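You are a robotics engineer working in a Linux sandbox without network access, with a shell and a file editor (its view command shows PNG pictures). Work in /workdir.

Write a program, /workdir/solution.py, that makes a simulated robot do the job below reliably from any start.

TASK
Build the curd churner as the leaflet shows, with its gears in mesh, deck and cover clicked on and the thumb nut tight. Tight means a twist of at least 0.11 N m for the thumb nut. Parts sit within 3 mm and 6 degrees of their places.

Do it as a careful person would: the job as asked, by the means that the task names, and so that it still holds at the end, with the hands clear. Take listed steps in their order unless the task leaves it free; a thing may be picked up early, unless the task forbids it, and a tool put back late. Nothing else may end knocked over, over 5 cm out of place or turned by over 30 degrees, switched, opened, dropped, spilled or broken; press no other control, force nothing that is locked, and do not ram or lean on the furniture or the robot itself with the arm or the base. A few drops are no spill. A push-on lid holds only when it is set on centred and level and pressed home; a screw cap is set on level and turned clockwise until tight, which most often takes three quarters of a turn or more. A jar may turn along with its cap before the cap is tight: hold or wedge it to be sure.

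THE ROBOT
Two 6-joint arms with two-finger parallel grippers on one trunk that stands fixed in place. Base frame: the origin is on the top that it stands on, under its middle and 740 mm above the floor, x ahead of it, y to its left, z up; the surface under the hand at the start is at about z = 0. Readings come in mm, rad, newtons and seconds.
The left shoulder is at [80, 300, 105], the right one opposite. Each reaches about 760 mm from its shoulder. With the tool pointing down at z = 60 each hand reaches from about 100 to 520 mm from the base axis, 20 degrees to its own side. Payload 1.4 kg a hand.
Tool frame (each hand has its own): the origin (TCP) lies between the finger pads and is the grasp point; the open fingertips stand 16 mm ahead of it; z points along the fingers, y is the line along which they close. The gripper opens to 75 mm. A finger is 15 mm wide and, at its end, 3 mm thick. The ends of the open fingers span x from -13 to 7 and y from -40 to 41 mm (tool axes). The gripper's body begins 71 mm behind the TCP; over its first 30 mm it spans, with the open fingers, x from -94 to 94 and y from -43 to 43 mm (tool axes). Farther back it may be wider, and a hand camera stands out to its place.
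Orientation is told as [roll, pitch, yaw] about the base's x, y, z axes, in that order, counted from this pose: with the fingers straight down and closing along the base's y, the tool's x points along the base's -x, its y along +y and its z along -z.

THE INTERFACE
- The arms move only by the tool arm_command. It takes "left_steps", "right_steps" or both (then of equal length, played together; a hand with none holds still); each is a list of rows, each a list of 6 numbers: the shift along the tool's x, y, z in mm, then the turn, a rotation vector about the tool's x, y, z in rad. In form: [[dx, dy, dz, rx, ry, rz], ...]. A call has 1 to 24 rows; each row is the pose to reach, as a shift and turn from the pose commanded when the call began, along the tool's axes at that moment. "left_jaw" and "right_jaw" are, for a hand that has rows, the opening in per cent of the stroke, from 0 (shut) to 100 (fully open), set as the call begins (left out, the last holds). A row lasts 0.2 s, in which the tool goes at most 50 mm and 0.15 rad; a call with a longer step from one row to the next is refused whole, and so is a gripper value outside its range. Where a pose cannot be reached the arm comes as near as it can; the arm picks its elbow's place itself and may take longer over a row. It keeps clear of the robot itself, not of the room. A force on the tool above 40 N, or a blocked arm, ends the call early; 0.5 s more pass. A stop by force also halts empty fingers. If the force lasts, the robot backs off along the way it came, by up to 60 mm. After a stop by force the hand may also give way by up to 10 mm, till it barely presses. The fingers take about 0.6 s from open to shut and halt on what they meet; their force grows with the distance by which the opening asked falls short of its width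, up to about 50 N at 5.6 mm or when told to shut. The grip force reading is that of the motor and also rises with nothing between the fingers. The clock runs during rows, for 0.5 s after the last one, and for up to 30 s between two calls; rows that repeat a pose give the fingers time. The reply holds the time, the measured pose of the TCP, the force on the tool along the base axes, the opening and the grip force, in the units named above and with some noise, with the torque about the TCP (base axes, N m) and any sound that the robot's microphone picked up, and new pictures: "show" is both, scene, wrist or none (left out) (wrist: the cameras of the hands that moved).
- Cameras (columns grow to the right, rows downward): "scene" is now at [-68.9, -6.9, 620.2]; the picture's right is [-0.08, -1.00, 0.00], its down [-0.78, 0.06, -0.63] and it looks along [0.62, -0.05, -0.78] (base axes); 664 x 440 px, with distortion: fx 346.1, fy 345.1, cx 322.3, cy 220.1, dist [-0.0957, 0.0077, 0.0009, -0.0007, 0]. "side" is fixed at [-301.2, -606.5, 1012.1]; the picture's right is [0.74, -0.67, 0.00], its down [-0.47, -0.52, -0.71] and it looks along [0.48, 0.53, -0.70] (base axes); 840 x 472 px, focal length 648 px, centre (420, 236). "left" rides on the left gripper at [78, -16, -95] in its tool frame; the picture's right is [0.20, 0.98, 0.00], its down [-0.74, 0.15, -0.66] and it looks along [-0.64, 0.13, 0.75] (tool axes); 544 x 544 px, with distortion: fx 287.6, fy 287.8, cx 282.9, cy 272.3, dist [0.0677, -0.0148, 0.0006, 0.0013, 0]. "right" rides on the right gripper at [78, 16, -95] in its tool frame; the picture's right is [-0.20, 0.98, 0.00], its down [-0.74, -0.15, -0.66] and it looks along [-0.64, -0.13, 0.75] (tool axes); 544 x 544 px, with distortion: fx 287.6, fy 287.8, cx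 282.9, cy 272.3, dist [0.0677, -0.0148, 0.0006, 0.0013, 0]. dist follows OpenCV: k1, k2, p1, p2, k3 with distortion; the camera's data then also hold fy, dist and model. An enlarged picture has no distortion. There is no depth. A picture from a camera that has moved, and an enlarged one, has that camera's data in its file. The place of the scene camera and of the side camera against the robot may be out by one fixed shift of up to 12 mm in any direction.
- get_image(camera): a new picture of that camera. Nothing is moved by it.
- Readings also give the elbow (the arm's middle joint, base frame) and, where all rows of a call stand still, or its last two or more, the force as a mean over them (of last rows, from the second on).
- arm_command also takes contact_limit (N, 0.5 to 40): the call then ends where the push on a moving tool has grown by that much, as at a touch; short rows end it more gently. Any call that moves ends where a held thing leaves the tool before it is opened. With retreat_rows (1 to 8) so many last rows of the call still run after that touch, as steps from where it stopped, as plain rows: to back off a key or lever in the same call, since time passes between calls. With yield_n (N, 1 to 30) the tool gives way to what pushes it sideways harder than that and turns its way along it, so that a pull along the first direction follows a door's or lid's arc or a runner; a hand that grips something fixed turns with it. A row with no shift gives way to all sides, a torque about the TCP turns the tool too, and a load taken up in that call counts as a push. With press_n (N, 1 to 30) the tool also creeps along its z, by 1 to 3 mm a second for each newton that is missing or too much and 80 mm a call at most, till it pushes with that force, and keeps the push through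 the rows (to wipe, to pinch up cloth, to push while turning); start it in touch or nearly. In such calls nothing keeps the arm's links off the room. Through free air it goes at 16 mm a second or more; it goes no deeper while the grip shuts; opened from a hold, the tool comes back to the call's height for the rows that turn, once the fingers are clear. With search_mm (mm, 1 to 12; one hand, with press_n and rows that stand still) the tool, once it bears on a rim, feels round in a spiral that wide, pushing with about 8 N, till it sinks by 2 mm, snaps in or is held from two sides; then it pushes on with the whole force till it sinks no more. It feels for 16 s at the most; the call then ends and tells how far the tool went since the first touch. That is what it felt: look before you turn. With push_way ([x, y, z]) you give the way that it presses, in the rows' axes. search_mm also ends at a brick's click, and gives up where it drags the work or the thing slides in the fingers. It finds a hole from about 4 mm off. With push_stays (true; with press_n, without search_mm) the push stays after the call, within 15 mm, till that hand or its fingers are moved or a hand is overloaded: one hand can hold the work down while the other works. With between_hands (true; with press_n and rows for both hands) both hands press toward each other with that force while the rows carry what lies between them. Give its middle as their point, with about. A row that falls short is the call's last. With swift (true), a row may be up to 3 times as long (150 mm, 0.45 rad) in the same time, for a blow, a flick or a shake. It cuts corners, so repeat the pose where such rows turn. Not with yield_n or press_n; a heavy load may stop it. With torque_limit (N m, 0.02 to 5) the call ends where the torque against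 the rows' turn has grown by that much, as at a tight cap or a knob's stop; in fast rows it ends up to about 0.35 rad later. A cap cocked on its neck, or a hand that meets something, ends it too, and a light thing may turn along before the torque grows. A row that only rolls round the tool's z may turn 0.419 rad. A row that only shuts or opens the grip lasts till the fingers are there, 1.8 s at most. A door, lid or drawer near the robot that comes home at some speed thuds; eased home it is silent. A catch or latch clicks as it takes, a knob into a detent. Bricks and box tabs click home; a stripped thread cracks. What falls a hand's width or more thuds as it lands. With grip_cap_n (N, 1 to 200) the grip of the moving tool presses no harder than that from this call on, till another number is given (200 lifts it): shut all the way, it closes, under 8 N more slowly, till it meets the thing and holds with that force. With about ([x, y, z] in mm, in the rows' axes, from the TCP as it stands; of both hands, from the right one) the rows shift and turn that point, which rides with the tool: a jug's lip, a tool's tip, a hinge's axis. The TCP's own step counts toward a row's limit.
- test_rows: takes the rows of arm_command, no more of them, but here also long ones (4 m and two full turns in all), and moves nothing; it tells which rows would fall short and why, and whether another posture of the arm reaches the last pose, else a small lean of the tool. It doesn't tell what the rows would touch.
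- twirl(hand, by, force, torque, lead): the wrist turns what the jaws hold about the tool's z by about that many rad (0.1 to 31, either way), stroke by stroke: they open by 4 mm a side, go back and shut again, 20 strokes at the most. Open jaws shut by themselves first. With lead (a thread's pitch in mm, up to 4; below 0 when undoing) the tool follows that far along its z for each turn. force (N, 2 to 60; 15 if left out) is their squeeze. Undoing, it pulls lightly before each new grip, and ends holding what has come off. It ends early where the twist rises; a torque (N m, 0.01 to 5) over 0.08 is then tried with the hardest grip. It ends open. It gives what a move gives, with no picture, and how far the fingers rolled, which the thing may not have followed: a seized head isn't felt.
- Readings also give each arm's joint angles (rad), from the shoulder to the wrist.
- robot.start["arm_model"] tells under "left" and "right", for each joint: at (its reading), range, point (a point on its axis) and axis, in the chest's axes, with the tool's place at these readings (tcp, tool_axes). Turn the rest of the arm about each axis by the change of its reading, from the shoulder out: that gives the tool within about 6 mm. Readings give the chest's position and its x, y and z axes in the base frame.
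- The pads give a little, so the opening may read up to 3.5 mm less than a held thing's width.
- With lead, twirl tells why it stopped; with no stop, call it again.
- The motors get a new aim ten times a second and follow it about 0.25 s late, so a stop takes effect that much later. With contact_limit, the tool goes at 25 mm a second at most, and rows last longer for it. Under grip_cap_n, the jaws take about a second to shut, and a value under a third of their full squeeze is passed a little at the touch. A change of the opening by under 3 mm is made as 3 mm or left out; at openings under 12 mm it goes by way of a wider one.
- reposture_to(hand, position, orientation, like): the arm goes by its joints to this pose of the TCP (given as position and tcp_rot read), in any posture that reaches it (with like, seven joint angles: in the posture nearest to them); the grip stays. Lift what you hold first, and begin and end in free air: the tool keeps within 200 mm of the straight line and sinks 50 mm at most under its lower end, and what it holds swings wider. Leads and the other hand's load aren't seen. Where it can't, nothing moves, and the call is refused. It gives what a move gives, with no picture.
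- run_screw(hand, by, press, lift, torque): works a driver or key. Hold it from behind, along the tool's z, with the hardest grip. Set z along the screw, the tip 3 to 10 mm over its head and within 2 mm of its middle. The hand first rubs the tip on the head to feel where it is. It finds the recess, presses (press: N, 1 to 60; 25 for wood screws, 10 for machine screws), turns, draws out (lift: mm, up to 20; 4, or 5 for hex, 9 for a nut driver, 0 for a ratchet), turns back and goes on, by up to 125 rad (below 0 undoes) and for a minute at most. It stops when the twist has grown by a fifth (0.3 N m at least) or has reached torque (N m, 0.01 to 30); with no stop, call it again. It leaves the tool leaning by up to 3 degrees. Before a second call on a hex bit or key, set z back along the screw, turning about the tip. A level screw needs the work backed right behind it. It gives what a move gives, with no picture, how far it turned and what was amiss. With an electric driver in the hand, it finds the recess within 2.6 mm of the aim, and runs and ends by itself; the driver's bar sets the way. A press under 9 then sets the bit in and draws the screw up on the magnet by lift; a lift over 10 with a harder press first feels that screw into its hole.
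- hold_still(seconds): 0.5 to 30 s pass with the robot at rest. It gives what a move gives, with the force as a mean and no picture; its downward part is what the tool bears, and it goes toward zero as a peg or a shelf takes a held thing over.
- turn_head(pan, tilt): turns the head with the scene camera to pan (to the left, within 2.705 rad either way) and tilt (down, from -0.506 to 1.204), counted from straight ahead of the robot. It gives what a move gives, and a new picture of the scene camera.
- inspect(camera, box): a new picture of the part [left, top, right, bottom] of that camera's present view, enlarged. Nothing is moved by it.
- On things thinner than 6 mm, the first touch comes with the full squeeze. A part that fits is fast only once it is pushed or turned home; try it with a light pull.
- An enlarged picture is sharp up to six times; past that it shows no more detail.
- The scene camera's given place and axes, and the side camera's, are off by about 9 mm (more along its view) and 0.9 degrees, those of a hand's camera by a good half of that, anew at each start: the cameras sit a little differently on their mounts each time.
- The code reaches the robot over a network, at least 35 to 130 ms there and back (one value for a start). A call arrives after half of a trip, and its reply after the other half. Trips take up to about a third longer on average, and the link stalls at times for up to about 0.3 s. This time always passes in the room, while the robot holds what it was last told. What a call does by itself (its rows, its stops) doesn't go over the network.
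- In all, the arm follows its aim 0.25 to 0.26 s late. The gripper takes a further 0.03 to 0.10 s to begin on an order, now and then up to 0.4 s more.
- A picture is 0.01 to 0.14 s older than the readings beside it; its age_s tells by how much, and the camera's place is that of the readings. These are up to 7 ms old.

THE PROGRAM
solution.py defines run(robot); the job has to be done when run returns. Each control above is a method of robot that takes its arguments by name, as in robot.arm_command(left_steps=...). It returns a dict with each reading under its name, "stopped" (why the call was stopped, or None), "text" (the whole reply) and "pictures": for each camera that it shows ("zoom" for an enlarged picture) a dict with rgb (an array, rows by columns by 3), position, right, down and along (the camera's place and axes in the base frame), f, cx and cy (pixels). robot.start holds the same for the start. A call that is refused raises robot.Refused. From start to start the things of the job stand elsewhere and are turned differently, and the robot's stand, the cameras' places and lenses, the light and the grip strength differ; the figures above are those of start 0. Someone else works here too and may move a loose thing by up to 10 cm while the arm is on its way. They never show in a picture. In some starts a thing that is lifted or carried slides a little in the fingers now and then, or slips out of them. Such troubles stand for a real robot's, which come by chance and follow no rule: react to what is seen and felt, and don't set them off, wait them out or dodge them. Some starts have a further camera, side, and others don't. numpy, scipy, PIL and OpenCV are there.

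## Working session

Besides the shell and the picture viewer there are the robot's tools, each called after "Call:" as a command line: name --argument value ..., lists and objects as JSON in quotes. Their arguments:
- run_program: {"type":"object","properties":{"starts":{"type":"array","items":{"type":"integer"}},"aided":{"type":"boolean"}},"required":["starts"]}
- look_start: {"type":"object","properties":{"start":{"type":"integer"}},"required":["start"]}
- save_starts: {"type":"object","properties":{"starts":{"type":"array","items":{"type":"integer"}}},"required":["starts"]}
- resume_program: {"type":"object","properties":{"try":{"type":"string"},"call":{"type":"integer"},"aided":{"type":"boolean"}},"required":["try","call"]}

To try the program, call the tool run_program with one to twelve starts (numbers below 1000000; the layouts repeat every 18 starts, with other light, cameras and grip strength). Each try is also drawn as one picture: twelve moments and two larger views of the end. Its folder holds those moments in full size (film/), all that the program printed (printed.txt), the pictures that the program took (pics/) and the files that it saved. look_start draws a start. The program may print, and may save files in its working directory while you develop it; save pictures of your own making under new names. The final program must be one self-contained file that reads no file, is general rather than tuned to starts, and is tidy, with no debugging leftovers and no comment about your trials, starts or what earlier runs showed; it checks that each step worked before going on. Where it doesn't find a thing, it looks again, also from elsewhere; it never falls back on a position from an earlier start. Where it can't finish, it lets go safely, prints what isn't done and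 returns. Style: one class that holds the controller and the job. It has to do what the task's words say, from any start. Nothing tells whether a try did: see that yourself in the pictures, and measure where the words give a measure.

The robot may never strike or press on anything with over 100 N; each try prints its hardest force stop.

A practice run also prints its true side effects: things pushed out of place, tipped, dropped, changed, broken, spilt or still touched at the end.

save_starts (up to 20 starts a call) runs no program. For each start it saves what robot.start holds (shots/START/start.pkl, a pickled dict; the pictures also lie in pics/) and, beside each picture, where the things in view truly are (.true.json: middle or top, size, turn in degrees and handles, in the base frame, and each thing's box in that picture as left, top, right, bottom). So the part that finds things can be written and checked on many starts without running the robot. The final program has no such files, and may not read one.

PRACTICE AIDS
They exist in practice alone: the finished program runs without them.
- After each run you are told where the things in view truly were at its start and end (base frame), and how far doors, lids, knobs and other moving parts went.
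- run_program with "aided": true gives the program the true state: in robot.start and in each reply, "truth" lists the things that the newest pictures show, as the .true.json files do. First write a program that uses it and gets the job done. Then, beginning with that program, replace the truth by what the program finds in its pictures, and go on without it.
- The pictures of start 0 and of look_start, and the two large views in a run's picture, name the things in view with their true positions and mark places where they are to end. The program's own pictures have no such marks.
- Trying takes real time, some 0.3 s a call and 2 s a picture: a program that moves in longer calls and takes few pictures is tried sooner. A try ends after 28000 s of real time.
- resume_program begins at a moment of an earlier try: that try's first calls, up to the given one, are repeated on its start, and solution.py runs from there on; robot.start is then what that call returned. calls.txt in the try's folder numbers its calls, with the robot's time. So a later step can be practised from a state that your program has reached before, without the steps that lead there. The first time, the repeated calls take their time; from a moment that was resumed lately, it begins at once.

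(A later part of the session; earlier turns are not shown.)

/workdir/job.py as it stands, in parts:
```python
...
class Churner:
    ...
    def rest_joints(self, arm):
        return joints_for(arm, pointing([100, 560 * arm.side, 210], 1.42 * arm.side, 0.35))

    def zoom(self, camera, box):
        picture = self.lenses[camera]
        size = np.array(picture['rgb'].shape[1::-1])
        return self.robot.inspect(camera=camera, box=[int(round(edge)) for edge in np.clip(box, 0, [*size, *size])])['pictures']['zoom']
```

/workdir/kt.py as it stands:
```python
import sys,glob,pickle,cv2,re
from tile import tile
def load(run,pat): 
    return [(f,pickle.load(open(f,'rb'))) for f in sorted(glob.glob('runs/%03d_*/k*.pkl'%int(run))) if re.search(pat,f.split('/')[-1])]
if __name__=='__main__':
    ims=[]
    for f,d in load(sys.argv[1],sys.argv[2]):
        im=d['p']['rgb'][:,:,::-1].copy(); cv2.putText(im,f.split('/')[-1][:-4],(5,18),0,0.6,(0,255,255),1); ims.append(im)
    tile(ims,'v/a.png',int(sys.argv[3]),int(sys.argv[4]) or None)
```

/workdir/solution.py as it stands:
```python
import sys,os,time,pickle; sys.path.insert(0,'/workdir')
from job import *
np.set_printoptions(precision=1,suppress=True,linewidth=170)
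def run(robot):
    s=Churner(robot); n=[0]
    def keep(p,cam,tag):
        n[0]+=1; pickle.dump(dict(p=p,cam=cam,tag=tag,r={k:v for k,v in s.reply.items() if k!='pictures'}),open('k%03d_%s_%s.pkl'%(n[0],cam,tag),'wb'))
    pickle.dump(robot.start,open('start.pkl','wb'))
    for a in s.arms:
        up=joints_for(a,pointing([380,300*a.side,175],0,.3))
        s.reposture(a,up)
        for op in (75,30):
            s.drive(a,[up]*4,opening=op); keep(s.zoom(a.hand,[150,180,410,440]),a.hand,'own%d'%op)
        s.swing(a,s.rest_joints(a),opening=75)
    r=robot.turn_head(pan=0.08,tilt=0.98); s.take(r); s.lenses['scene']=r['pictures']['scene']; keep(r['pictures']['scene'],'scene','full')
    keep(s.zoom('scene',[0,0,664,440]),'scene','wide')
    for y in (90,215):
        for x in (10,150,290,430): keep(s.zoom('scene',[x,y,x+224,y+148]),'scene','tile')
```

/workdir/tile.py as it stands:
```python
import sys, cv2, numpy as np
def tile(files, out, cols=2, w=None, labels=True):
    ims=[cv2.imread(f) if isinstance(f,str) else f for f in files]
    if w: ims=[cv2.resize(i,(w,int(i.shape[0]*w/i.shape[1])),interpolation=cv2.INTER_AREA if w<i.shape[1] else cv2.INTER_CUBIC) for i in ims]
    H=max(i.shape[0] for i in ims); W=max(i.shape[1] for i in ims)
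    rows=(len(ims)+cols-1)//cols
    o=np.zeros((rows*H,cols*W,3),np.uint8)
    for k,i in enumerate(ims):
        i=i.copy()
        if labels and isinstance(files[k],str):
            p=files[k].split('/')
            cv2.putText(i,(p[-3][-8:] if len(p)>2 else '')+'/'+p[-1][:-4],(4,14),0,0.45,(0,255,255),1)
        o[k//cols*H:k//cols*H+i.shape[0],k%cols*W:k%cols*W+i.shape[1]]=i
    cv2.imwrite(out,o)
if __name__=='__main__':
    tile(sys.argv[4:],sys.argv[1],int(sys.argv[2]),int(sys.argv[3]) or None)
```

View /workdir/v/a.png

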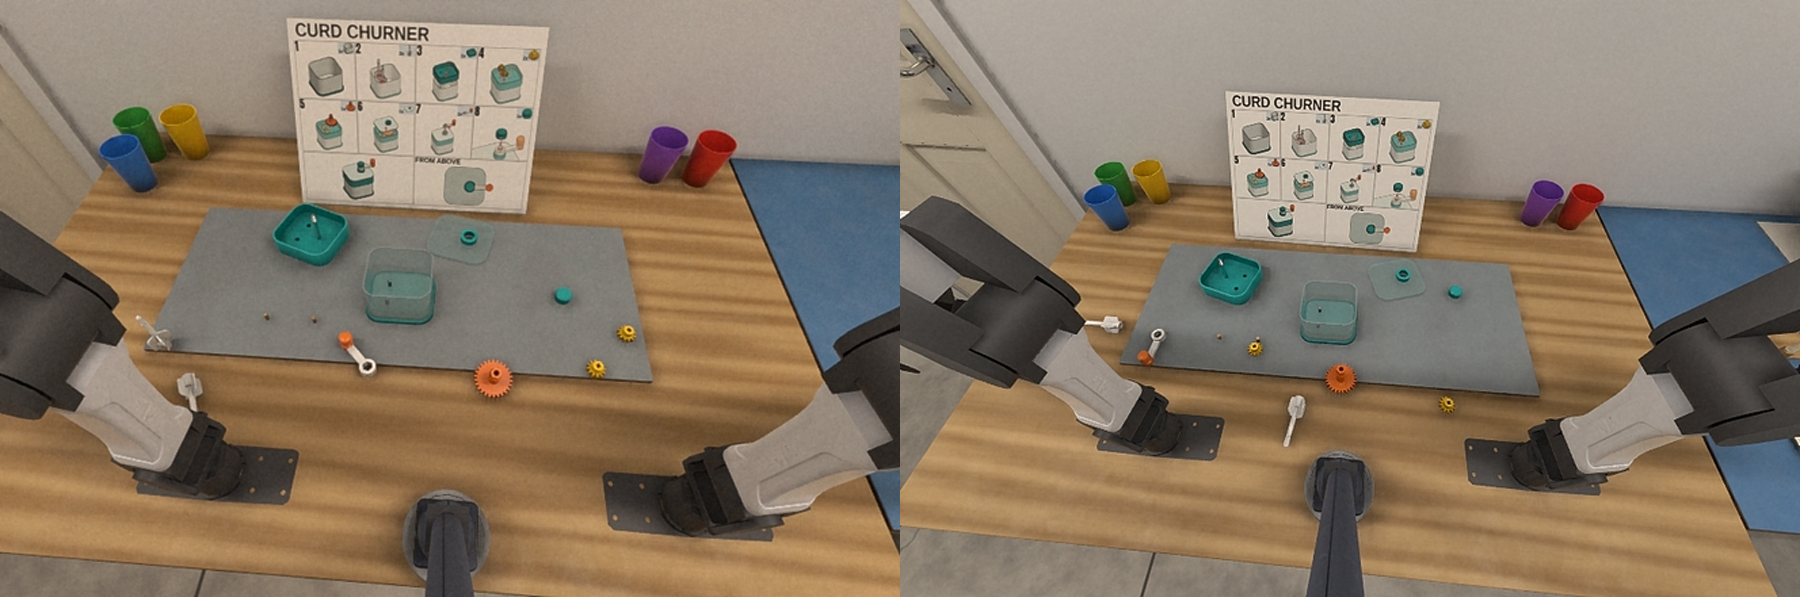

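```bash
cd /workdir; sed -i 's/pointing(\[100, 560 \* arm.side, 210\], 1.42 \* arm.side, 0.35)/pointing([-20, 600 * arm.side, 200], 1.83 * arm.side, 0.35)/' job.py; python - <<'E'
s=open('solution.py').read()
s=s[:s.index('    for y in (90,215)')]+'''    for y in range(110,370,69):
        for x in range(0,560,92): keep(s.zoom('scene',[x,y,x+111,y+74]),'scene','tile')
'''
open('solution.py','w').write(s)
E
```

```text
(no output)
```

Call:
run_program --starts '[18,19,20,21,22,23,24,25,26]'

```text
start 18: the program ran to its end; ended at 29 s after 44 calls; force stops 0; side effects: none; picture: runs/010_start18/film.png
truly, at the start (base frame, mm): churner beater middle [257.0, 190.0, 51.0], turned 103.0 degrees; small gear middle [216.0, -131.0, 14.0], turned -146.0 degrees; churner beater middle [276.0, 260.0, 51.0], turned 71.0 degrees; small gear middle [210.0, -4.0, 9.0], turned -151.0 degrees; big gear middle [308.0, -275.0, 32.0], turned -134.0 degrees; churner crank middle [295.0, 344.0, 24.0], turned 93.0 degrees; gear deck middle [464.0, 263.0, 43.0], turned 75.0 degrees; gear cover middle [378.0, -132.0, 18.0], turned -174.0 degrees; thumb nut middle [423.0, -295.0, 17.0], turned -177.0 degrees; churner jar middle [345.0, 40.0, 44.0], turned -90.0 degrees; churner work board middle [375.0, 40.0, 12.0], turned -90.0 degrees; purple stock tumbler middle [680.0, -425.0, 45.0], turned 90.0 degrees; blue stock tumbler middle [585.0, 575.0, 45.0], turned 90.0 degrees; churner leaflet middle [652.0, -38.0, 133.0], turned -90.0 degrees; red stock tumbler middle [675.0, -510.0, 45.0], turned 90.0 degrees; yellow stock tumbler middle [685.0, 505.0, 45.0], turned 90.0 degrees
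truly, at the end (base frame, mm): churner beater middle [257.0, 190.0, 51.0], turned 103.0 degrees; small gear middle [216.0, -131.0, 14.0], turned -146.0 degrees; churner beater middle [276.0, 260.0, 51.0], turned 71.0 degrees; small gear middle [210.0, -4.0, 9.0], turned -151.0 degrees; big gear middle [308.0, -275.0, 32.0], turned -134.0 degrees; churner crank middle [295.0, 344.0, 24.0], turned 93.0 degrees; gear deck middle [464.0, 263.0, 43.0], turned 75.0 degrees; gear cover middle [378.0, -132.0, 18.0], turned -174.0 degrees; thumb nut middle [423.0, -295.0, 17.0], turned -177.0 degrees

start 19: the program ran to its end; ended at 29 s after 44 calls; force stops 0; side effects: none; picture: runs/010_start19/film.png
truly, at the start (base frame, mm): churner beater middle [286.0, 263.0, 51.0], turned 52.0 degrees; small gear middle [212.0, -103.0, 13.0], turned 63.0 degrees; churner beater middle [227.0, 7.0, 51.0], turned 138.0 degrees; small gear middle [210.0, -318.0, 9.0], turned -63.0 degrees; big gear middle [201.0, -232.0, 27.0], turned -39.0 degrees; churner crank middle [186.0, 205.0, 15.0], turned -58.0 degrees; gear deck middle [466.0, -39.0, 43.0], turned 93.0 degrees; gear cover middle [467.0, -204.0, 18.0], turned 6.0 degrees; thumb nut middle [480.0, -292.0, 17.0], turned 130.0 degrees; churner jar middle [345.0, -10.0, 44.0], turned -90.0 degrees; blue stock tumbler middle [585.0, 525.0, 45.0], turned 90.0 degrees; churner work board middle [375.0, -10.0, 12.0], turned -90.0 degrees; yellow stock tumbler middle [685.0, 455.0, 45.0], turned 90.0 degrees; purple stock tumbler middle [680.0, -475.0, 45.0], turned 90.0 degrees; churner leaflet middle [645.0, -37.0, 133.0], turned -88.0 degrees; green stock tumbler middle [670.0, 540.0, 45.0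], turned 90.0 degrees
truly, at the end (base frame, mm): churner beater middle [286.0, 263.0, 51.0], turned 52.0 degrees; small gear middle [212.0, -103.0, 13.0], turned 63.0 degrees; churner beater middle [227.0, 7.0, 51.0], turned 138.0 degrees; small gear middle [210.0, -318.0, 9.0], turned -63.0 degrees; big gear middle [201.0, -232.0, 27.0], turned -39.0 degrees; churner crank middle [186.0, 205.0, 15.0], turned -58.0 degrees; gear deck middle [466.0, -39.0, 43.0], turned 93.0 degrees; gear cover middle [467.0, -204.0, 18.0], turned 6.0 degrees; thumb nut middle [480.0, -292.0, 17.0], turned 130.0 degrees

start 20: the program ran to its end; ended at 28 s after 44 calls; force stops 0; side effects: none; picture: runs/010_start20/film.png
truly, at the start (base frame, mm): churner beater middle [148.0, 363.0, 12.0], turned 119.0 degrees; small gear middle [236.0, -207.0, 18.0], turned 30.0 degrees; churner beater middle [232.0, 435.0, 51.0], turned 140.0 degrees; small gear middle [299.0, -261.0, 18.0], turned -144.0 degrees; big gear middle [208.0, -58.0, 28.0], turned 45.0 degrees; churner crank middle [233.0, 142.0, 24.0], turned 45.0 degrees; gear deck middle [458.0, 258.0, 43.0], turned -111.0 degrees; gear cover middle [475.0, -2.0, 18.0], turned -104.0 degrees; thumb nut middle [362.0, -170.0, 17.0], turned 178.0 degrees; churner jar middle [345.0, 90.0, 44.0], turned -90.0 degrees; churner work board middle [375.0, 90.0, 12.0], turned -90.0 degrees; purple stock tumbler middle [680.0, -375.0, 45.0], turned 90.0 degrees; churner leaflet middle [648.0, 90.0, 133.0], turned -90.0 degrees; red stock tumbler middle [675.0, -460.0, 45.0], turned 90.0 degrees; blue stock tumbler middle [585.0, 625.0, 45.0], turned 90.0 degrees; yellow stock tumbler middle [685.0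, 555.0, 45.0], turned 90.0 degrees
truly, at the end (base frame, mm): churner beater middle [148.0, 363.0, 12.0], turned 119.0 degrees; small gear middle [236.0, -207.0, 18.0], turned 30.0 degrees; churner beater middle [232.0, 435.0, 51.0], turned 140.0 degrees; small gear middle [299.0, -261.0, 18.0], turned -144.0 degrees; big gear middle [208.0, -58.0, 28.0], turned 45.0 degrees; churner crank middle [233.0, 142.0, 24.0], turned 45.0 degrees; gear deck middle [458.0, 258.0, 43.0], turned -111.0 degrees; gear cover middle [475.0, -2.0, 18.0], turned -104.0 degrees; thumb nut middle [362.0, -170.0, 17.0], turned 178.0 degrees

start 21: the program ran to its end; ended at 31 s after 44 calls; force stops 0; side effects: none; picture: runs/010_start21/film.png
truly, at the start (base frame, mm): churner beater middle [150.0, 149.0, 12.0], turned 54.0 degrees; small gear middle [229.0, -276.0, 18.0], turned -115.0 degrees; churner beater middle [149.0, 239.0, 16.0], turned -93.0 degrees; small gear middle [261.0, -53.0, 18.0], turned -94.0 degrees; big gear middle [231.0, -201.0, 32.0], turned -161.0 degrees; churner crank middle [301.0, 244.0, 24.0], turned 177.0 degrees; gear deck middle [472.0, 98.0, 43.0], turned 12.0 degrees; gear cover middle [431.0, -210.0, 18.0], turned -80.0 degrees; thumb nut middle [357.0, -319.0, 17.0], turned 26.0 degrees; churner jar middle [345.0, -10.0, 44.0], turned -90.0 degrees; blue stock tumbler middle [585.0, 525.0, 45.0], turned 90.0 degrees; churner work board middle [375.0, -10.0, 12.0], turned -90.0 degrees; yellow stock tumbler middle [685.0, 455.0, 45.0], turned 90.0 degrees; purple stock tumbler middle [680.0, -475.0, 45.0], turned 90.0 degrees; green stock tumbler middle [670.0, 540.0, 45.0], turned 90.0 degrees; churner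 leaflet middle [648.0, -10.0, 133.0], turned -90.0 degrees
truly, at the end (base frame, mm): churner beater middle [150.0, 149.0, 12.0], turned 54.0 degrees; small gear middle [229.0, -276.0, 18.0], turned -115.0 degrees; churner beater middle [149.0, 239.0, 16.0], turned -93.0 degrees; small gear middle [261.0, -53.0, 18.0], turned -94.0 degrees; big gear middle [231.0, -201.0, 32.0], turned -161.0 degrees; churner crank middle [301.0, 244.0, 24.0], turned 177.0 degrees; gear deck middle [472.0, 98.0, 43.0], turned 12.0 degrees; gear cover middle [431.0, -210.0, 18.0], turned -80.0 degrees; thumb nut middle [357.0, -319.0, 17.0], turned 26.0 degrees

start 22: the program ran to its end; ended at 28 s after 44 calls; force stops 0; side effects: none; picture: runs/010_start22/film.png
truly, at the start (base frame, mm): churner beater middle [96.0, 84.0, 12.0], turned 81.0 degrees; small gear middle [221.0, 172.0, 18.0], turned -143.0 degrees; churner beater middle [252.0, 488.0, 12.0], turned 179.0 degrees; small gear middle [147.0, -177.0, 9.0], turned -175.0 degrees; big gear middle [177.0, 9.0, 32.0], turned 12.0 degrees; churner crank middle [209.0, 363.0, 24.0], turned 178.0 degrees; gear deck middle [376.0, 252.0, 43.0], turned 73.0 degrees; gear cover middle [410.0, -93.0, 18.0], turned -72.0 degrees; thumb nut middle [383.0, -213.0, 17.0], turned -151.0 degrees; purple stock tumbler middle [630.0, -425.0, 45.0], turned 90.0 degrees; churner work board middle [325.0, 40.0, 12.0], turned -90.0 degrees; churner jar middle [295.0, 40.0, 44.0], turned -90.0 degrees; churner leaflet middle [597.0, 67.0, 133.0], turned -91.0 degrees; blue stock tumbler middle [535.0, 575.0, 45.0], turned 90.0 degrees; red stock tumbler middle [625.0, -510.0, 45.0], turned 90.0 degrees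; yellow stock tumbler middle [635.0, 505.0, 45.0], turned 90.0 degrees
truly, at the end (base frame, mm): churner beater middle [96.0, 84.0, 12.0], turned 81.0 degrees; small gear middle [221.0, 172.0, 18.0], turned -143.0 degrees; churner beater middle [252.0, 488.0, 12.0], turned 179.0 degrees; small gear middle [147.0, -177.0, 9.0], turned -175.0 degrees; big gear middle [177.0, 9.0, 32.0], turned 12.0 degrees; churner crank middle [209.0, 363.0, 24.0], turned 178.0 degrees; gear deck middle [376.0, 252.0, 43.0], turned 73.0 degrees; gear cover middle [410.0, -93.0, 18.0], turned -72.0 degrees; thumb nut middle [383.0, -213.0, 17.0], turned -151.0 degrees

start 23: the program ran to its end; ended at 29 s after 44 calls; force stops 0; side effects: none; picture: runs/010_start23/film.png
truly, at the start (base frame, mm): churner beater middle [242.0, 272.0, 51.0], turned -122.0 degrees; small gear middle [234.0, -253.0, 18.0], turned -54.0 degrees; churner beater middle [248.0, 94.0, 51.0], turned 28.0 degrees; small gear middle [297.0, -354.0, 18.0], turned -119.0 degrees; big gear middle [200.0, -33.0, 27.0], turned 124.0 degrees; churner crank middle [200.0, 189.0, 15.0], turned -109.0 degrees; gear deck middle [472.0, -57.0, 43.0], turned 107.0 degrees; gear cover middle [403.0, -214.0, 18.0], turned 86.0 degrees; thumb nut middle [487.0, -250.0, 17.0], turned 171.0 degrees; churner jar middle [345.0, -10.0, 44.0], turned -90.0 degrees; blue stock tumbler middle [585.0, 525.0, 45.0], turned 90.0 degrees; churner work board middle [375.0, -10.0, 12.0], turned -90.0 degrees; yellow stock tumbler middle [685.0, 455.0, 45.0], turned 90.0 degrees; purple stock tumbler middle [680.0, -475.0, 45.0], turned 90.0 degrees; green stock tumbler middle [670.0, 540.0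, 45.0], turned 90.0 degrees; churner leaflet middle [650.0, -3.0, 133.0], turned -90.0 degrees
truly, at the end (base frame, mm): churner beater middle [242.0, 272.0, 51.0], turned -122.0 degrees; small gear middle [234.0, -253.0, 18.0], turned -54.0 degrees; churner beater middle [248.0, 94.0, 51.0], turned 28.0 degrees; small gear middle [297.0, -354.0, 18.0], turned -119.0 degrees; big gear middle [200.0, -33.0, 27.0], turned 124.0 degrees; churner crank middle [200.0, 189.0, 15.0], turned -109.0 degrees; gear deck middle [472.0, -57.0, 43.0], turned 107.0 degrees; gear cover middle [403.0, -214.0, 18.0], turned 86.0 degrees; thumb nut middle [487.0, -250.0, 17.0], turned 171.0 degrees

start 24: the program ran to its end; ended at 29 s after 44 calls; force stops 0; side effects: none; picture: runs/010_start24/film.png
truly, at the start (base frame, mm): churner beater middle [235.0, -100.0, 51.0], turned -60.0 degrees; small gear middle [310.0, -366.0, 18.0], turned 56.0 degrees; churner beater middle [248.0, 269.0, 51.0], turned -117.0 degrees; small gear middle [217.0, -235.0, 14.0], turned 61.0 degrees; big gear middle [229.0, -340.0, 32.0], turned 86.0 degrees; churner crank middle [293.0, 362.0, 24.0], turned -34.0 degrees; gear deck middle [467.0, 153.0, 43.0], turned 77.0 degrees; gear cover middle [464.0, -223.0, 18.0], turned 9.0 degrees; thumb nut middle [476.0, -358.0, 17.0], turned -52.0 degrees; churner jar middle [345.0, -10.0, 44.0], turned -90.0 degrees; blue stock tumbler middle [585.0, 525.0, 45.0], turned 90.0 degrees; churner work board middle [375.0, -10.0, 12.0], turned -90.0 degrees; yellow stock tumbler middle [685.0, 455.0, 45.0], turned 90.0 degrees; purple stock tumbler middle [680.0, -475.0, 45.0], turned 90.0 degrees; green stock tumbler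 middle [670.0, 540.0, 45.0], turned 90.0 degrees; churner leaflet middle [648.0, -10.0, 133.0], turned -90.0 degrees
truly, at the end (base frame, mm): churner beater middle [235.0, -100.0, 51.0], turned -60.0 degrees; small gear middle [310.0, -366.0, 18.0], turned 56.0 degrees; churner beater middle [248.0, 269.0, 51.0], turned -117.0 degrees; small gear middle [217.0, -235.0, 14.0], turned 61.0 degrees; big gear middle [229.0, -340.0, 32.0], turned 86.0 degrees; churner crank middle [293.0, 362.0, 24.0], turned -34.0 degrees; gear deck middle [467.0, 153.0, 43.0], turned 77.0 degrees; gear cover middle [464.0, -223.0, 18.0], turned 9.0 degrees; thumb nut middle [476.0, -358.0, 17.0], turned -52.0 degrees

start 25: the program ran to its end; ended at 32 s after 44 calls; force stops 0; side effects: none; picture: runs/010_start25/film.png
truly, at the start (base frame, mm): churner beater middle [154.0, 70.0, 12.0], turned -93.0 degrees; small gear middle [195.0, -157.0, 9.0], turned 101.0 degrees; churner beater middle [303.0, 313.0, 51.0], turned -120.0 degrees; small gear middle [242.0, -328.0, 18.0], turned 106.0 degrees; big gear middle [185.0, -73.0, 23.0], turned -42.0 degrees; churner crank middle [192.0, 222.0, 15.0], turned 54.0 degrees; gear deck middle [425.0, 160.0, 43.0], turned -90.0 degrees; gear cover middle [408.0, -174.0, 18.0], turned 29.0 degrees; thumb nut middle [459.0, -304.0, 17.0], turned -56.0 degrees; churner jar middle [345.0, -10.0, 44.0], turned -90.0 degrees; blue stock tumbler middle [585.0, 525.0, 45.0], turned 90.0 degrees; churner work board middle [375.0, -10.0, 12.0], turned -90.0 degrees; yellow stock tumbler middle [685.0, 455.0, 45.0], turned 90.0 degrees; purple stock tumbler middle [680.0, -475.0, 45.0], turned 90.0 degrees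; green stock tumbler middle [670.0, 540.0, 45.0], turned 90.0 degrees; churner leaflet middle [646.0, 4.0, 133.0], turned -92.0 degrees
truly, at the end (base frame, mm): churner beater middle [154.0, 70.0, 12.0], turned -93.0 degrees; small gear middle [195.0, -157.0, 9.0], turned 101.0 degrees; churner beater middle [303.0, 313.0, 51.0], turned -120.0 degrees; small gear middle [242.0, -328.0, 18.0], turned 106.0 degrees; big gear middle [185.0, -73.0, 23.0], turned -42.0 degrees; churner crank middle [192.0, 222.0, 15.0], turned 54.0 degrees; gear deck middle [425.0, 160.0, 43.0], turned -90.0 degrees; gear cover middle [408.0, -174.0, 18.0], turned 29.0 degrees; thumb nut middle [459.0, -304.0, 17.0], turned -56.0 degrees

start 26: the program ran to its end; ended at 28 s after 44 calls; force stops 0; side effects: none; picture: runs/010_start26/film.png
truly, at the start (base frame, mm): churner beater middle [261.0, 103.0, 51.0], turned 46.0 degrees; small gear middle [235.0, 188.0, 18.0], turned 163.0 degrees; churner beater middle [239.0, 394.0, 51.0], turned 47.0 degrees; small gear middle [231.0, 35.0, 18.0], turned -132.0 degrees; big gear middle [244.0, -200.0, 32.0], turned 36.0 degrees; churner crank middle [210.0, 278.0, 21.0], turned -19.0 degrees; gear deck middle [342.0, 272.0, 43.0], turned 69.0 degrees; gear cover middle [374.0, -134.0, 18.0], turned -29.0 degrees; thumb nut middle [469.0, -247.0, 17.0], turned -50.0 degrees; churner jar middle [345.0, 90.0, 44.0], turned -90.0 degrees; churner work board middle [375.0, 90.0, 12.0], turned -90.0 degrees; purple stock tumbler middle [680.0, -375.0, 45.0], turned 90.0 degrees; churner leaflet middle [648.0, 90.0, 133.0], turned -90.0 degrees; red stock tumbler middle [675.0, -460.0, 45.0], turned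 90.0 degrees; blue stock tumbler middle [585.0, 625.0, 45.0], turned 90.0 degrees; yellow stock tumbler middle [685.0, 555.0, 45.0], turned 90.0 degrees
truly, at the end (base frame, mm): churner beater middle [261.0, 103.0, 51.0], turned 46.0 degrees; small gear middle [235.0, 188.0, 18.0], turned 163.0 degrees; churner beater middle [239.0, 394.0, 51.0], turned 47.0 degrees; small gear middle [231.0, 35.0, 18.0], turned -132.0 degrees; big gear middle [244.0, -200.0, 32.0], turned 36.0 degrees; churner crank middle [210.0, 278.0, 21.0], turned -19.0 degrees; gear deck middle [342.0, 272.0, 43.0], turned 69.0 degrees; gear cover middle [374.0, -134.0, 18.0], turned -29.0 degrees; thumb nut middle [469.0, -247.0, 17.0], turned -50.0 degrees
```

Call:
run_program --starts '[27,28,29,30,31,32,33,34,35]'

```text
start 27: the program ran to its end; ended at 31 s after 44 calls; force stops 0; side effects: none; picture: runs/011_start27/film.png
truly, at the start (base frame, mm): churner beater middle [256.0, 30.0, 51.0], turned -143.0 degrees; small gear middle [250.0, 223.0, 18.0], turned 24.0 degrees; churner beater middle [257.0, 421.0, 51.0], turned 118.0 degrees; small gear middle [205.0, -135.0, 9.0], turned -95.0 degrees; big gear middle [229.0, -243.0, 32.0], turned -56.0 degrees; churner crank middle [189.0, 155.0, 15.0], turned 20.0 degrees; gear deck middle [413.0, 277.0, 43.0], turned -54.0 degrees; gear cover middle [454.0, -126.0, 18.0], turned -140.0 degrees; thumb nut middle [413.0, -305.0, 13.0], turned 25.0 degrees; churner jar middle [345.0, 90.0, 44.0], turned -90.0 degrees; churner work board middle [375.0, 90.0, 12.0], turned -90.0 degrees; purple stock tumbler middle [680.0, -375.0, 45.0], turned 90.0 degrees; churner leaflet middle [652.0,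 115.0, 133.0], turned -90.0 degrees; red stock tumbler middle [675.0, -460.0, 45.0], turned 90.0 degrees; blue stock tumbler middle [585.0, 625.0, 45.0], turned 90.0 degrees; yellow stock tumbler middle [685.0, 555.0, 45.0], turned 90.0 degrees
truly, at the end (base frame, mm): churner beater middle [256.0, 30.0, 51.0], turned -143.0 degrees; small gear middle [250.0, 223.0, 18.0], turned 24.0 degrees; churner beater middle [257.0, 421.0, 51.0], turned 118.0 degrees; small gear middle [205.0, -135.0, 9.0], turned -95.0 degrees; big gear middle [229.0, -243.0, 32.0], turned -56.0 degrees; churner crank middle [189.0, 155.0, 15.0], turned 20.0 degrees; gear deck middle [413.0, 277.0, 43.0], turned -54.0 degrees; gear cover middle [454.0, -126.0, 18.0], turned -140.0 degrees; thumb nut middle [413.0, -305.0, 13.0], turned 25.0 degrees

start 28: the program ran to its end; ended at 28 s after 44 calls; force stops 0; side effects: none; picture: runs/011_start28/film.png
truly, at the start (base frame, mm): churner beater middle [147.0, 222.0, 12.0], turned 117.0 degrees; small gear middle [301.0, 194.0, 18.0], turned -40.0 degrees; churner beater middle [208.0, 373.0, 42.0], turned 9.0 degrees; small gear middle [236.0, 88.0, 18.0], turned -115.0 degrees; big gear middle [210.0, -171.0, 29.0], turned -150.0 degrees; churner crank middle [310.0, 377.0, 24.0], turned 32.0 degrees; gear deck middle [433.0, 282.0, 43.0], turned 39.0 degrees; gear cover middle [355.0, -63.0, 18.0], turned -70.0 degrees; thumb nut middle [362.0, -255.0, 17.0], turned 160.0 degrees; churner jar middle [345.0, 90.0, 44.0], turned -90.0 degrees; churner work board middle [375.0, 90.0, 12.0], turned -90.0 degrees; purple stock tumbler middle [680.0, -375.0, 45.0], turned 90.0 degrees; churner leaflet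 middle [645.0, 114.0, 133.0], turned -91.0 degrees; red stock tumbler middle [675.0, -460.0, 45.0], turned 90.0 degrees; blue stock tumbler middle [585.0, 625.0, 45.0], turned 90.0 degrees; yellow stock tumbler middle [685.0, 555.0, 45.0], turned 90.0 degrees
truly, at the end (base frame, mm): churner beater middle [147.0, 222.0, 12.0], turned 117.0 degrees; small gear middle [301.0, 194.0, 18.0], turned -40.0 degrees; churner beater middle [208.0, 373.0, 42.0], turned 9.0 degrees; small gear middle [236.0, 88.0, 18.0], turned -115.0 degrees; big gear middle [210.0, -171.0, 29.0], turned -150.0 degrees; churner crank middle [310.0, 377.0, 24.0], turned 32.0 degrees; gear deck middle [433.0, 282.0, 43.0], turned 39.0 degrees; gear cover middle [355.0, -63.0, 18.0], turned -70.0 degrees; thumb nut middle [362.0, -255.0, 17.0], turned 160.0 degrees

start 29: the program ran to its end; ended at 31 s after 44 calls; force stops 0; side effects: none; picture: runs/011_start29/film.png
truly, at the start (base frame, mm): churner beater middle [192.0, 105.0, 42.0], turned 139.0 degrees; small gear middle [209.0, -210.0, 9.0], turned 79.0 degrees; churner beater middle [304.0, 229.0, 51.0], turned -2.0 degrees; small gear middle [234.0, -88.0, 18.0], turned -132.0 degrees; big gear middle [216.0, 12.0, 30.0], turned -31.0 degrees; churner crank middle [194.0, 344.0, 15.0], turned 42.0 degrees; gear deck middle [442.0, 275.0, 43.0], turned -91.0 degrees; gear cover middle [353.0, -85.0, 18.0], turned -28.0 degrees; thumb nut middle [406.0, -234.0, 17.0], turned 20.0 degrees; churner jar middle [345.0, 90.0, 44.0], turned -90.0 degrees; churner work board middle [375.0, 90.0, 12.0], turned -90.0 degrees; purple stock tumbler middle [680.0, -375.0, 45.0], turned 90.0 degrees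; churner leaflet middle [652.0, 80.0, 133.0], turned -90.0 degrees; red stock tumbler middle [675.0, -460.0, 45.0], turned 90.0 degrees; blue stock tumbler middle [585.0, 625.0, 45.0], turned 90.0 degrees; yellow stock tumbler middle [685.0, 555.0, 45.0], turned 90.0 degrees
truly, at the end (base frame, mm): churner beater middle [192.0, 105.0, 42.0], turned 139.0 degrees; small gear middle [209.0, -210.0, 9.0], turned 79.0 degrees; churner beater middle [304.0, 229.0, 51.0], turned -2.0 degrees; small gear middle [234.0, -88.0, 18.0], turned -132.0 degrees; big gear middle [216.0, 12.0, 30.0], turned -31.0 degrees; churner crank middle [194.0, 344.0, 15.0], turned 42.0 degrees; gear deck middle [442.0, 275.0, 43.0], turned -91.0 degrees; gear cover middle [353.0, -85.0, 18.0], turned -28.0 degrees; thumb nut middle [406.0, -234.0, 17.0], turned 20.0 degrees

start 30: the program ran to its end; ended at 28 s after 44 calls; force stops 0; side effects: none; picture: runs/011_start30/film.png
truly, at the start (base frame, mm): churner beater middle [229.0, 139.0, 51.0], turned 148.0 degrees; small gear middle [242.0, -222.0, 18.0], turned 171.0 degrees; churner beater middle [263.0, -87.0, 51.0], turned -165.0 degrees; small gear middle [228.0, -154.0, 18.0], turned -167.0 degrees; big gear middle [306.0, -308.0, 32.0], turned -132.0 degrees; churner crank middle [299.0, 453.0, 11.0], turned -11.0 degrees; gear deck middle [480.0, 40.0, 43.0], turned -83.0 degrees; gear cover middle [446.0, -181.0, 18.0], turned 110.0 degrees; thumb nut middle [396.0, -316.0, 17.0], turned 103.0 degrees; churner jar middle [345.0, 40.0, 44.0], turned -90.0 degrees; churner work board middle [375.0, 40.0, 12.0], turned -90.0 degrees; purple stock tumbler middle [680.0, -425.0, 45.0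], turned 90.0 degrees; blue stock tumbler middle [585.0, 575.0, 45.0], turned 90.0 degrees; churner leaflet middle [648.0, 40.0, 133.0], turned -90.0 degrees; red stock tumbler middle [675.0, -510.0, 45.0], turned 90.0 degrees; yellow stock tumbler middle [685.0, 505.0, 45.0], turned 90.0 degrees
truly, at the end (base frame, mm): churner beater middle [229.0, 139.0, 51.0], turned 148.0 degrees; small gear middle [242.0, -222.0, 18.0], turned 171.0 degrees; churner beater middle [263.0, -87.0, 51.0], turned -165.0 degrees; small gear middle [228.0, -154.0, 18.0], turned -167.0 degrees; big gear middle [306.0, -308.0, 32.0], turned -132.0 degrees; churner crank middle [299.0, 453.0, 11.0], turned -11.0 degrees; gear deck middle [480.0, 40.0, 43.0], turned -83.0 degrees; gear cover middle [446.0, -181.0, 18.0], turned 110.0 degrees; thumb nut middle [396.0, -316.0, 17.0], turned 103.0 degrees

start 31: the program ran to its end; ended at 32 s after 44 calls; force stops 0; side effects: none; picture: runs/011_start31/film.png
truly, at the start (base frame, mm): churner beater middle [290.0, 353.0, 51.0], turned -20.0 degrees; small gear middle [215.0, -191.0, 14.0], turned -141.0 degrees; churner beater middle [234.0, -115.0, 51.0], turned 57.0 degrees; small gear middle [247.0, -369.0, 18.0], turned -138.0 degrees; big gear middle [242.0, -29.0, 32.0], turned 111.0 degrees; churner crank middle [232.0, 247.0, 24.0], turned -82.0 degrees; gear deck middle [390.0, 150.0, 43.0], turned 28.0 degrees; gear cover middle [436.0, -151.0, 18.0], turned -80.0 degrees; thumb nut middle [452.0, -280.0, 17.0], turned -108.0 degrees; churner jar middle [345.0, -10.0, 44.0], turned -90.0 degrees; blue stock tumbler middle [585.0, 525.0, 45.0], turned 90.0 degrees; churner work board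 middle [375.0, -10.0, 12.0], turned -90.0 degrees; yellow stock tumbler middle [685.0, 455.0, 45.0], turned 90.0 degrees; purple stock tumbler middle [680.0, -475.0, 45.0], turned 90.0 degrees; churner leaflet middle [639.0, -11.0, 133.0], turned -90.0 degrees; green stock tumbler middle [670.0, 540.0, 45.0], turned 90.0 degrees
truly, at the end (base frame, mm): churner beater middle [290.0, 353.0, 51.0], turned -20.0 degrees; small gear middle [215.0, -191.0, 14.0], turned -141.0 degrees; churner beater middle [234.0, -115.0, 51.0], turned 57.0 degrees; small gear middle [247.0, -369.0, 18.0], turned -138.0 degrees; big gear middle [242.0, -29.0, 32.0], turned 111.0 degrees; churner crank middle [232.0, 247.0, 24.0], turned -82.0 degrees; gear deck middle [390.0, 150.0, 43.0], turned 28.0 degrees; gear cover middle [436.0, -151.0, 18.0], turned -80.0 degrees; thumb nut middle [452.0, -280.0, 17.0], turned -108.0 degrees

start 32: the program ran to its end; ended at 30 s after 44 calls; force stops 0; side effects: none; picture: runs/011_start32/film.png
truly, at the start (base frame, mm): churner beater middle [147.0, 356.0, 12.0], turned -114.0 degrees; small gear middle [218.0, 66.0, 14.0], turned 19.0 degrees; churner beater middle [229.0, 215.0, 51.0], turned 51.0 degrees; small gear middle [316.0, -157.0, 18.0], turned -123.0 degrees; big gear middle [243.0, -200.0, 32.0], turned -170.0 degrees; churner crank middle [274.0, 433.0, 24.0], turned -124.0 degrees; gear deck middle [395.0, 219.0, 43.0], turned -78.0 degrees; gear cover middle [473.0, 40.0, 18.0], turned 98.0 degrees; thumb nut middle [472.0, -175.0, 17.0], turned -58.0 degrees; churner jar middle [345.0, 90.0, 44.0], turned -90.0 degrees; churner work board middle [375.0, 90.0, 12.0], turned -90.0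 degrees; purple stock tumbler middle [680.0, -375.0, 45.0], turned 90.0 degrees; churner leaflet middle [648.0, 90.0, 133.0], turned -90.0 degrees; red stock tumbler middle [675.0, -460.0, 45.0], turned 90.0 degrees; blue stock tumbler middle [585.0, 625.0, 45.0], turned 90.0 degrees; yellow stock tumbler middle [685.0, 555.0, 45.0], turned 90.0 degrees
truly, at the end (base frame, mm): churner beater middle [147.0, 356.0, 12.0], turned -114.0 degrees; small gear middle [218.0, 66.0, 14.0], turned 19.0 degrees; churner beater middle [229.0, 215.0, 51.0], turned 51.0 degrees; small gear middle [316.0, -157.0, 18.0], turned -123.0 degrees; big gear middle [243.0, -200.0, 32.0], turned -170.0 degrees; churner crank middle [274.0, 433.0, 24.0], turned -124.0 degrees; gear deck middle [395.0, 219.0, 43.0], turned -78.0 degrees; gear cover middle [473.0, 40.0, 18.0], turned 98.0 degrees; thumb nut middle [472.0, -175.0, 17.0], turned -58.0 degrees

start 33: the program ran to its end; ended at 29 s after 44 calls; force stops 0; side effects: none; picture: runs/011_start33/film.png
truly, at the start (base frame, mm): churner beater middle [236.0, 192.0, 51.0], turned 50.0 degrees; small gear middle [302.0, -290.0, 18.0], turned 177.0 degrees; churner beater middle [164.0, 328.0, 16.0], turned 83.0 degrees; small gear middle [197.0, -78.0, 9.0], turned -130.0 degrees; big gear middle [261.0, -349.0, 32.0], turned 176.0 degrees; churner crank middle [321.0, 357.0, 24.0], turned -140.0 degrees; gear deck middle [372.0, 154.0, 43.0], turned -79.0 degrees; gear cover middle [481.0, -29.0, 18.0], turned -83.0 degrees; thumb nut middle [447.0, -356.0, 17.0], turned 0.0 degrees; churner jar middle [345.0, -10.0, 44.0], turned -90.0 degrees; blue stock tumbler middle [585.0, 525.0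, 45.0], turned 90.0 degrees; churner work board middle [375.0, -10.0, 12.0], turned -90.0 degrees; yellow stock tumbler middle [685.0, 455.0, 45.0], turned 90.0 degrees; purple stock tumbler middle [680.0, -475.0, 45.0], turned 90.0 degrees; green stock tumbler middle [670.0, 540.0, 45.0], turned 90.0 degrees; churner leaflet middle [648.0, -10.0, 133.0], turned -90.0 degrees
truly, at the end (base frame, mm): churner beater middle [236.0, 192.0, 51.0], turned 50.0 degrees; small gear middle [302.0, -290.0, 18.0], turned 177.0 degrees; churner beater middle [164.0, 328.0, 16.0], turned 83.0 degrees; small gear middle [197.0, -78.0, 9.0], turned -130.0 degrees; big gear middle [261.0, -349.0, 32.0], turned 176.0 degrees; churner crank middle [321.0, 357.0, 24.0], turned -140.0 degrees; gear deck middle [372.0, 154.0, 43.0], turned -79.0 degrees; gear cover middle [481.0, -29.0, 18.0], turned -83.0 degrees; thumb nut middle [447.0, -356.0, 17.0], turned 0.0 degrees

start 34: the program ran to its end; ended at 30 s after 44 calls; force stops 0; side effects: none; picture: runs/011_start34/film.png
truly, at the start (base frame, mm): churner beater middle [198.0, 139.0, 42.0], turned 101.0 degrees; small gear middle [199.0, 284.0, 9.0], turned 156.0 degrees; churner beater middle [259.0, 255.0, 51.0], turned -157.0 degrees; small gear middle [200.0, 56.0, 9.0], turned 32.0 degrees; big gear middle [217.0, -192.0, 30.0], turned -64.0 degrees; churner crank middle [216.0, 422.0, 22.0], turned -126.0 degrees; gear deck middle [389.0, 311.0, 43.0], turned 179.0 degrees; gear cover middle [391.0, -91.0, 18.0], turned -148.0 degrees; thumb nut middle [386.0, -243.0, 17.0], turned 41.0 degrees; churner jar middle [345.0, 90.0, 44.0], turned -90.0 degrees; churner work board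 middle [375.0, 90.0, 12.0], turned -90.0 degrees; purple stock tumbler middle [680.0, -375.0, 45.0], turned 90.0 degrees; churner leaflet middle [646.0, 86.0, 133.0], turned -90.0 degrees; red stock tumbler middle [675.0, -460.0, 45.0], turned 90.0 degrees; blue stock tumbler middle [585.0, 625.0, 45.0], turned 90.0 degrees; yellow stock tumbler middle [685.0, 555.0, 45.0], turned 90.0 degrees
truly, at the end (base frame, mm): churner beater middle [198.0, 139.0, 42.0], turned 101.0 degrees; small gear middle [199.0, 284.0, 9.0], turned 156.0 degrees; churner beater middle [259.0, 255.0, 51.0], turned -157.0 degrees; small gear middle [200.0, 56.0, 9.0], turned 32.0 degrees; big gear middle [217.0, -192.0, 30.0], turned -64.0 degrees; churner crank middle [216.0, 422.0, 22.0], turned -126.0 degrees; gear deck middle [389.0, 311.0, 43.0], turned 179.0 degrees; gear cover middle [391.0, -91.0, 18.0], turned -148.0 degrees; thumb nut middle [386.0, -243.0, 17.0], turned 41.0 degrees

start 35: the program ran to its end; ended at 28 s after 44 calls; force stops 0; side effects: none; picture: runs/011_start35/film.png
truly, at the start (base frame, mm): churner beater middle [258.0, 289.0, 51.0], turned -93.0 degrees; small gear middle [161.0, -37.0, 9.0], turned 167.0 degrees; churner beater middle [154.0, 55.0, 42.0], turned 55.0 degrees; small gear middle [247.0, 126.0, 18.0], turned -4.0 degrees; big gear middle [212.0, -200.0, 32.0], turned -178.0 degrees; churner crank middle [154.0, 275.0, 15.0], turned -79.0 degrees; gear deck middle [355.0, 237.0, 43.0], turned 113.0 degrees; gear cover middle [364.0, -150.0, 18.0], turned 88.0 degrees; thumb nut middle [353.0, -302.0, 17.0], turned 92.0 degrees; purple stock tumbler middle [630.0, -425.0, 45.0], turned 90.0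 degrees; churner work board middle [325.0, 40.0, 12.0], turned -90.0 degrees; churner jar middle [295.0, 40.0, 44.0], turned -90.0 degrees; blue stock tumbler middle [535.0, 575.0, 45.0], turned 90.0 degrees; churner leaflet middle [598.0, 40.0, 133.0], turned -90.0 degrees; red stock tumbler middle [625.0, -510.0, 45.0], turned 90.0 degrees; yellow stock tumbler middle [635.0, 505.0, 45.0], turned 90.0 degrees
truly, at the end (base frame, mm): churner beater middle [258.0, 289.0, 51.0], turned -93.0 degrees; small gear middle [161.0, -37.0, 9.0], turned 167.0 degrees; churner beater middle [154.0, 55.0, 42.0], turned 55.0 degrees; small gear middle [247.0, 126.0, 18.0], turned -4.0 degrees; big gear middle [212.0, -200.0, 32.0], turned -178.0 degrees; churner crank middle [154.0, 275.0, 15.0], turned -79.0 degrees; gear deck middle [355.0, 237.0, 43.0], turned 113.0 degrees; gear cover middle [364.0, -150.0, 18.0], turned 88.0 degrees; thumb nut middle [353.0, -302.0, 17.0], turned 92.0 degrees
```

```bash
cd /workdir
python - <<'E'
from kt import *
import numpy as np, glob
L=load(10,'scene_wide')+load(11,'scene_wide'); ims=[]
for f,d in L:
    p=d['p']; s=300/p['f']; M=np.array([[s,0,300-s*p['cx']],[0,s,110-s*p['cy']]]); im=cv2.warpAffine(p['rgb'][:,:,::-1],M,(600,250),flags=cv2.INTER_CUBIC); cv2.putText(im,f.split('/')[1][-2:],(4,16),0,.6,(0,255,255),1); ims.append(im)
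tile(ims,'v/a.png',3,None)
E
```

```text
(no output)
```

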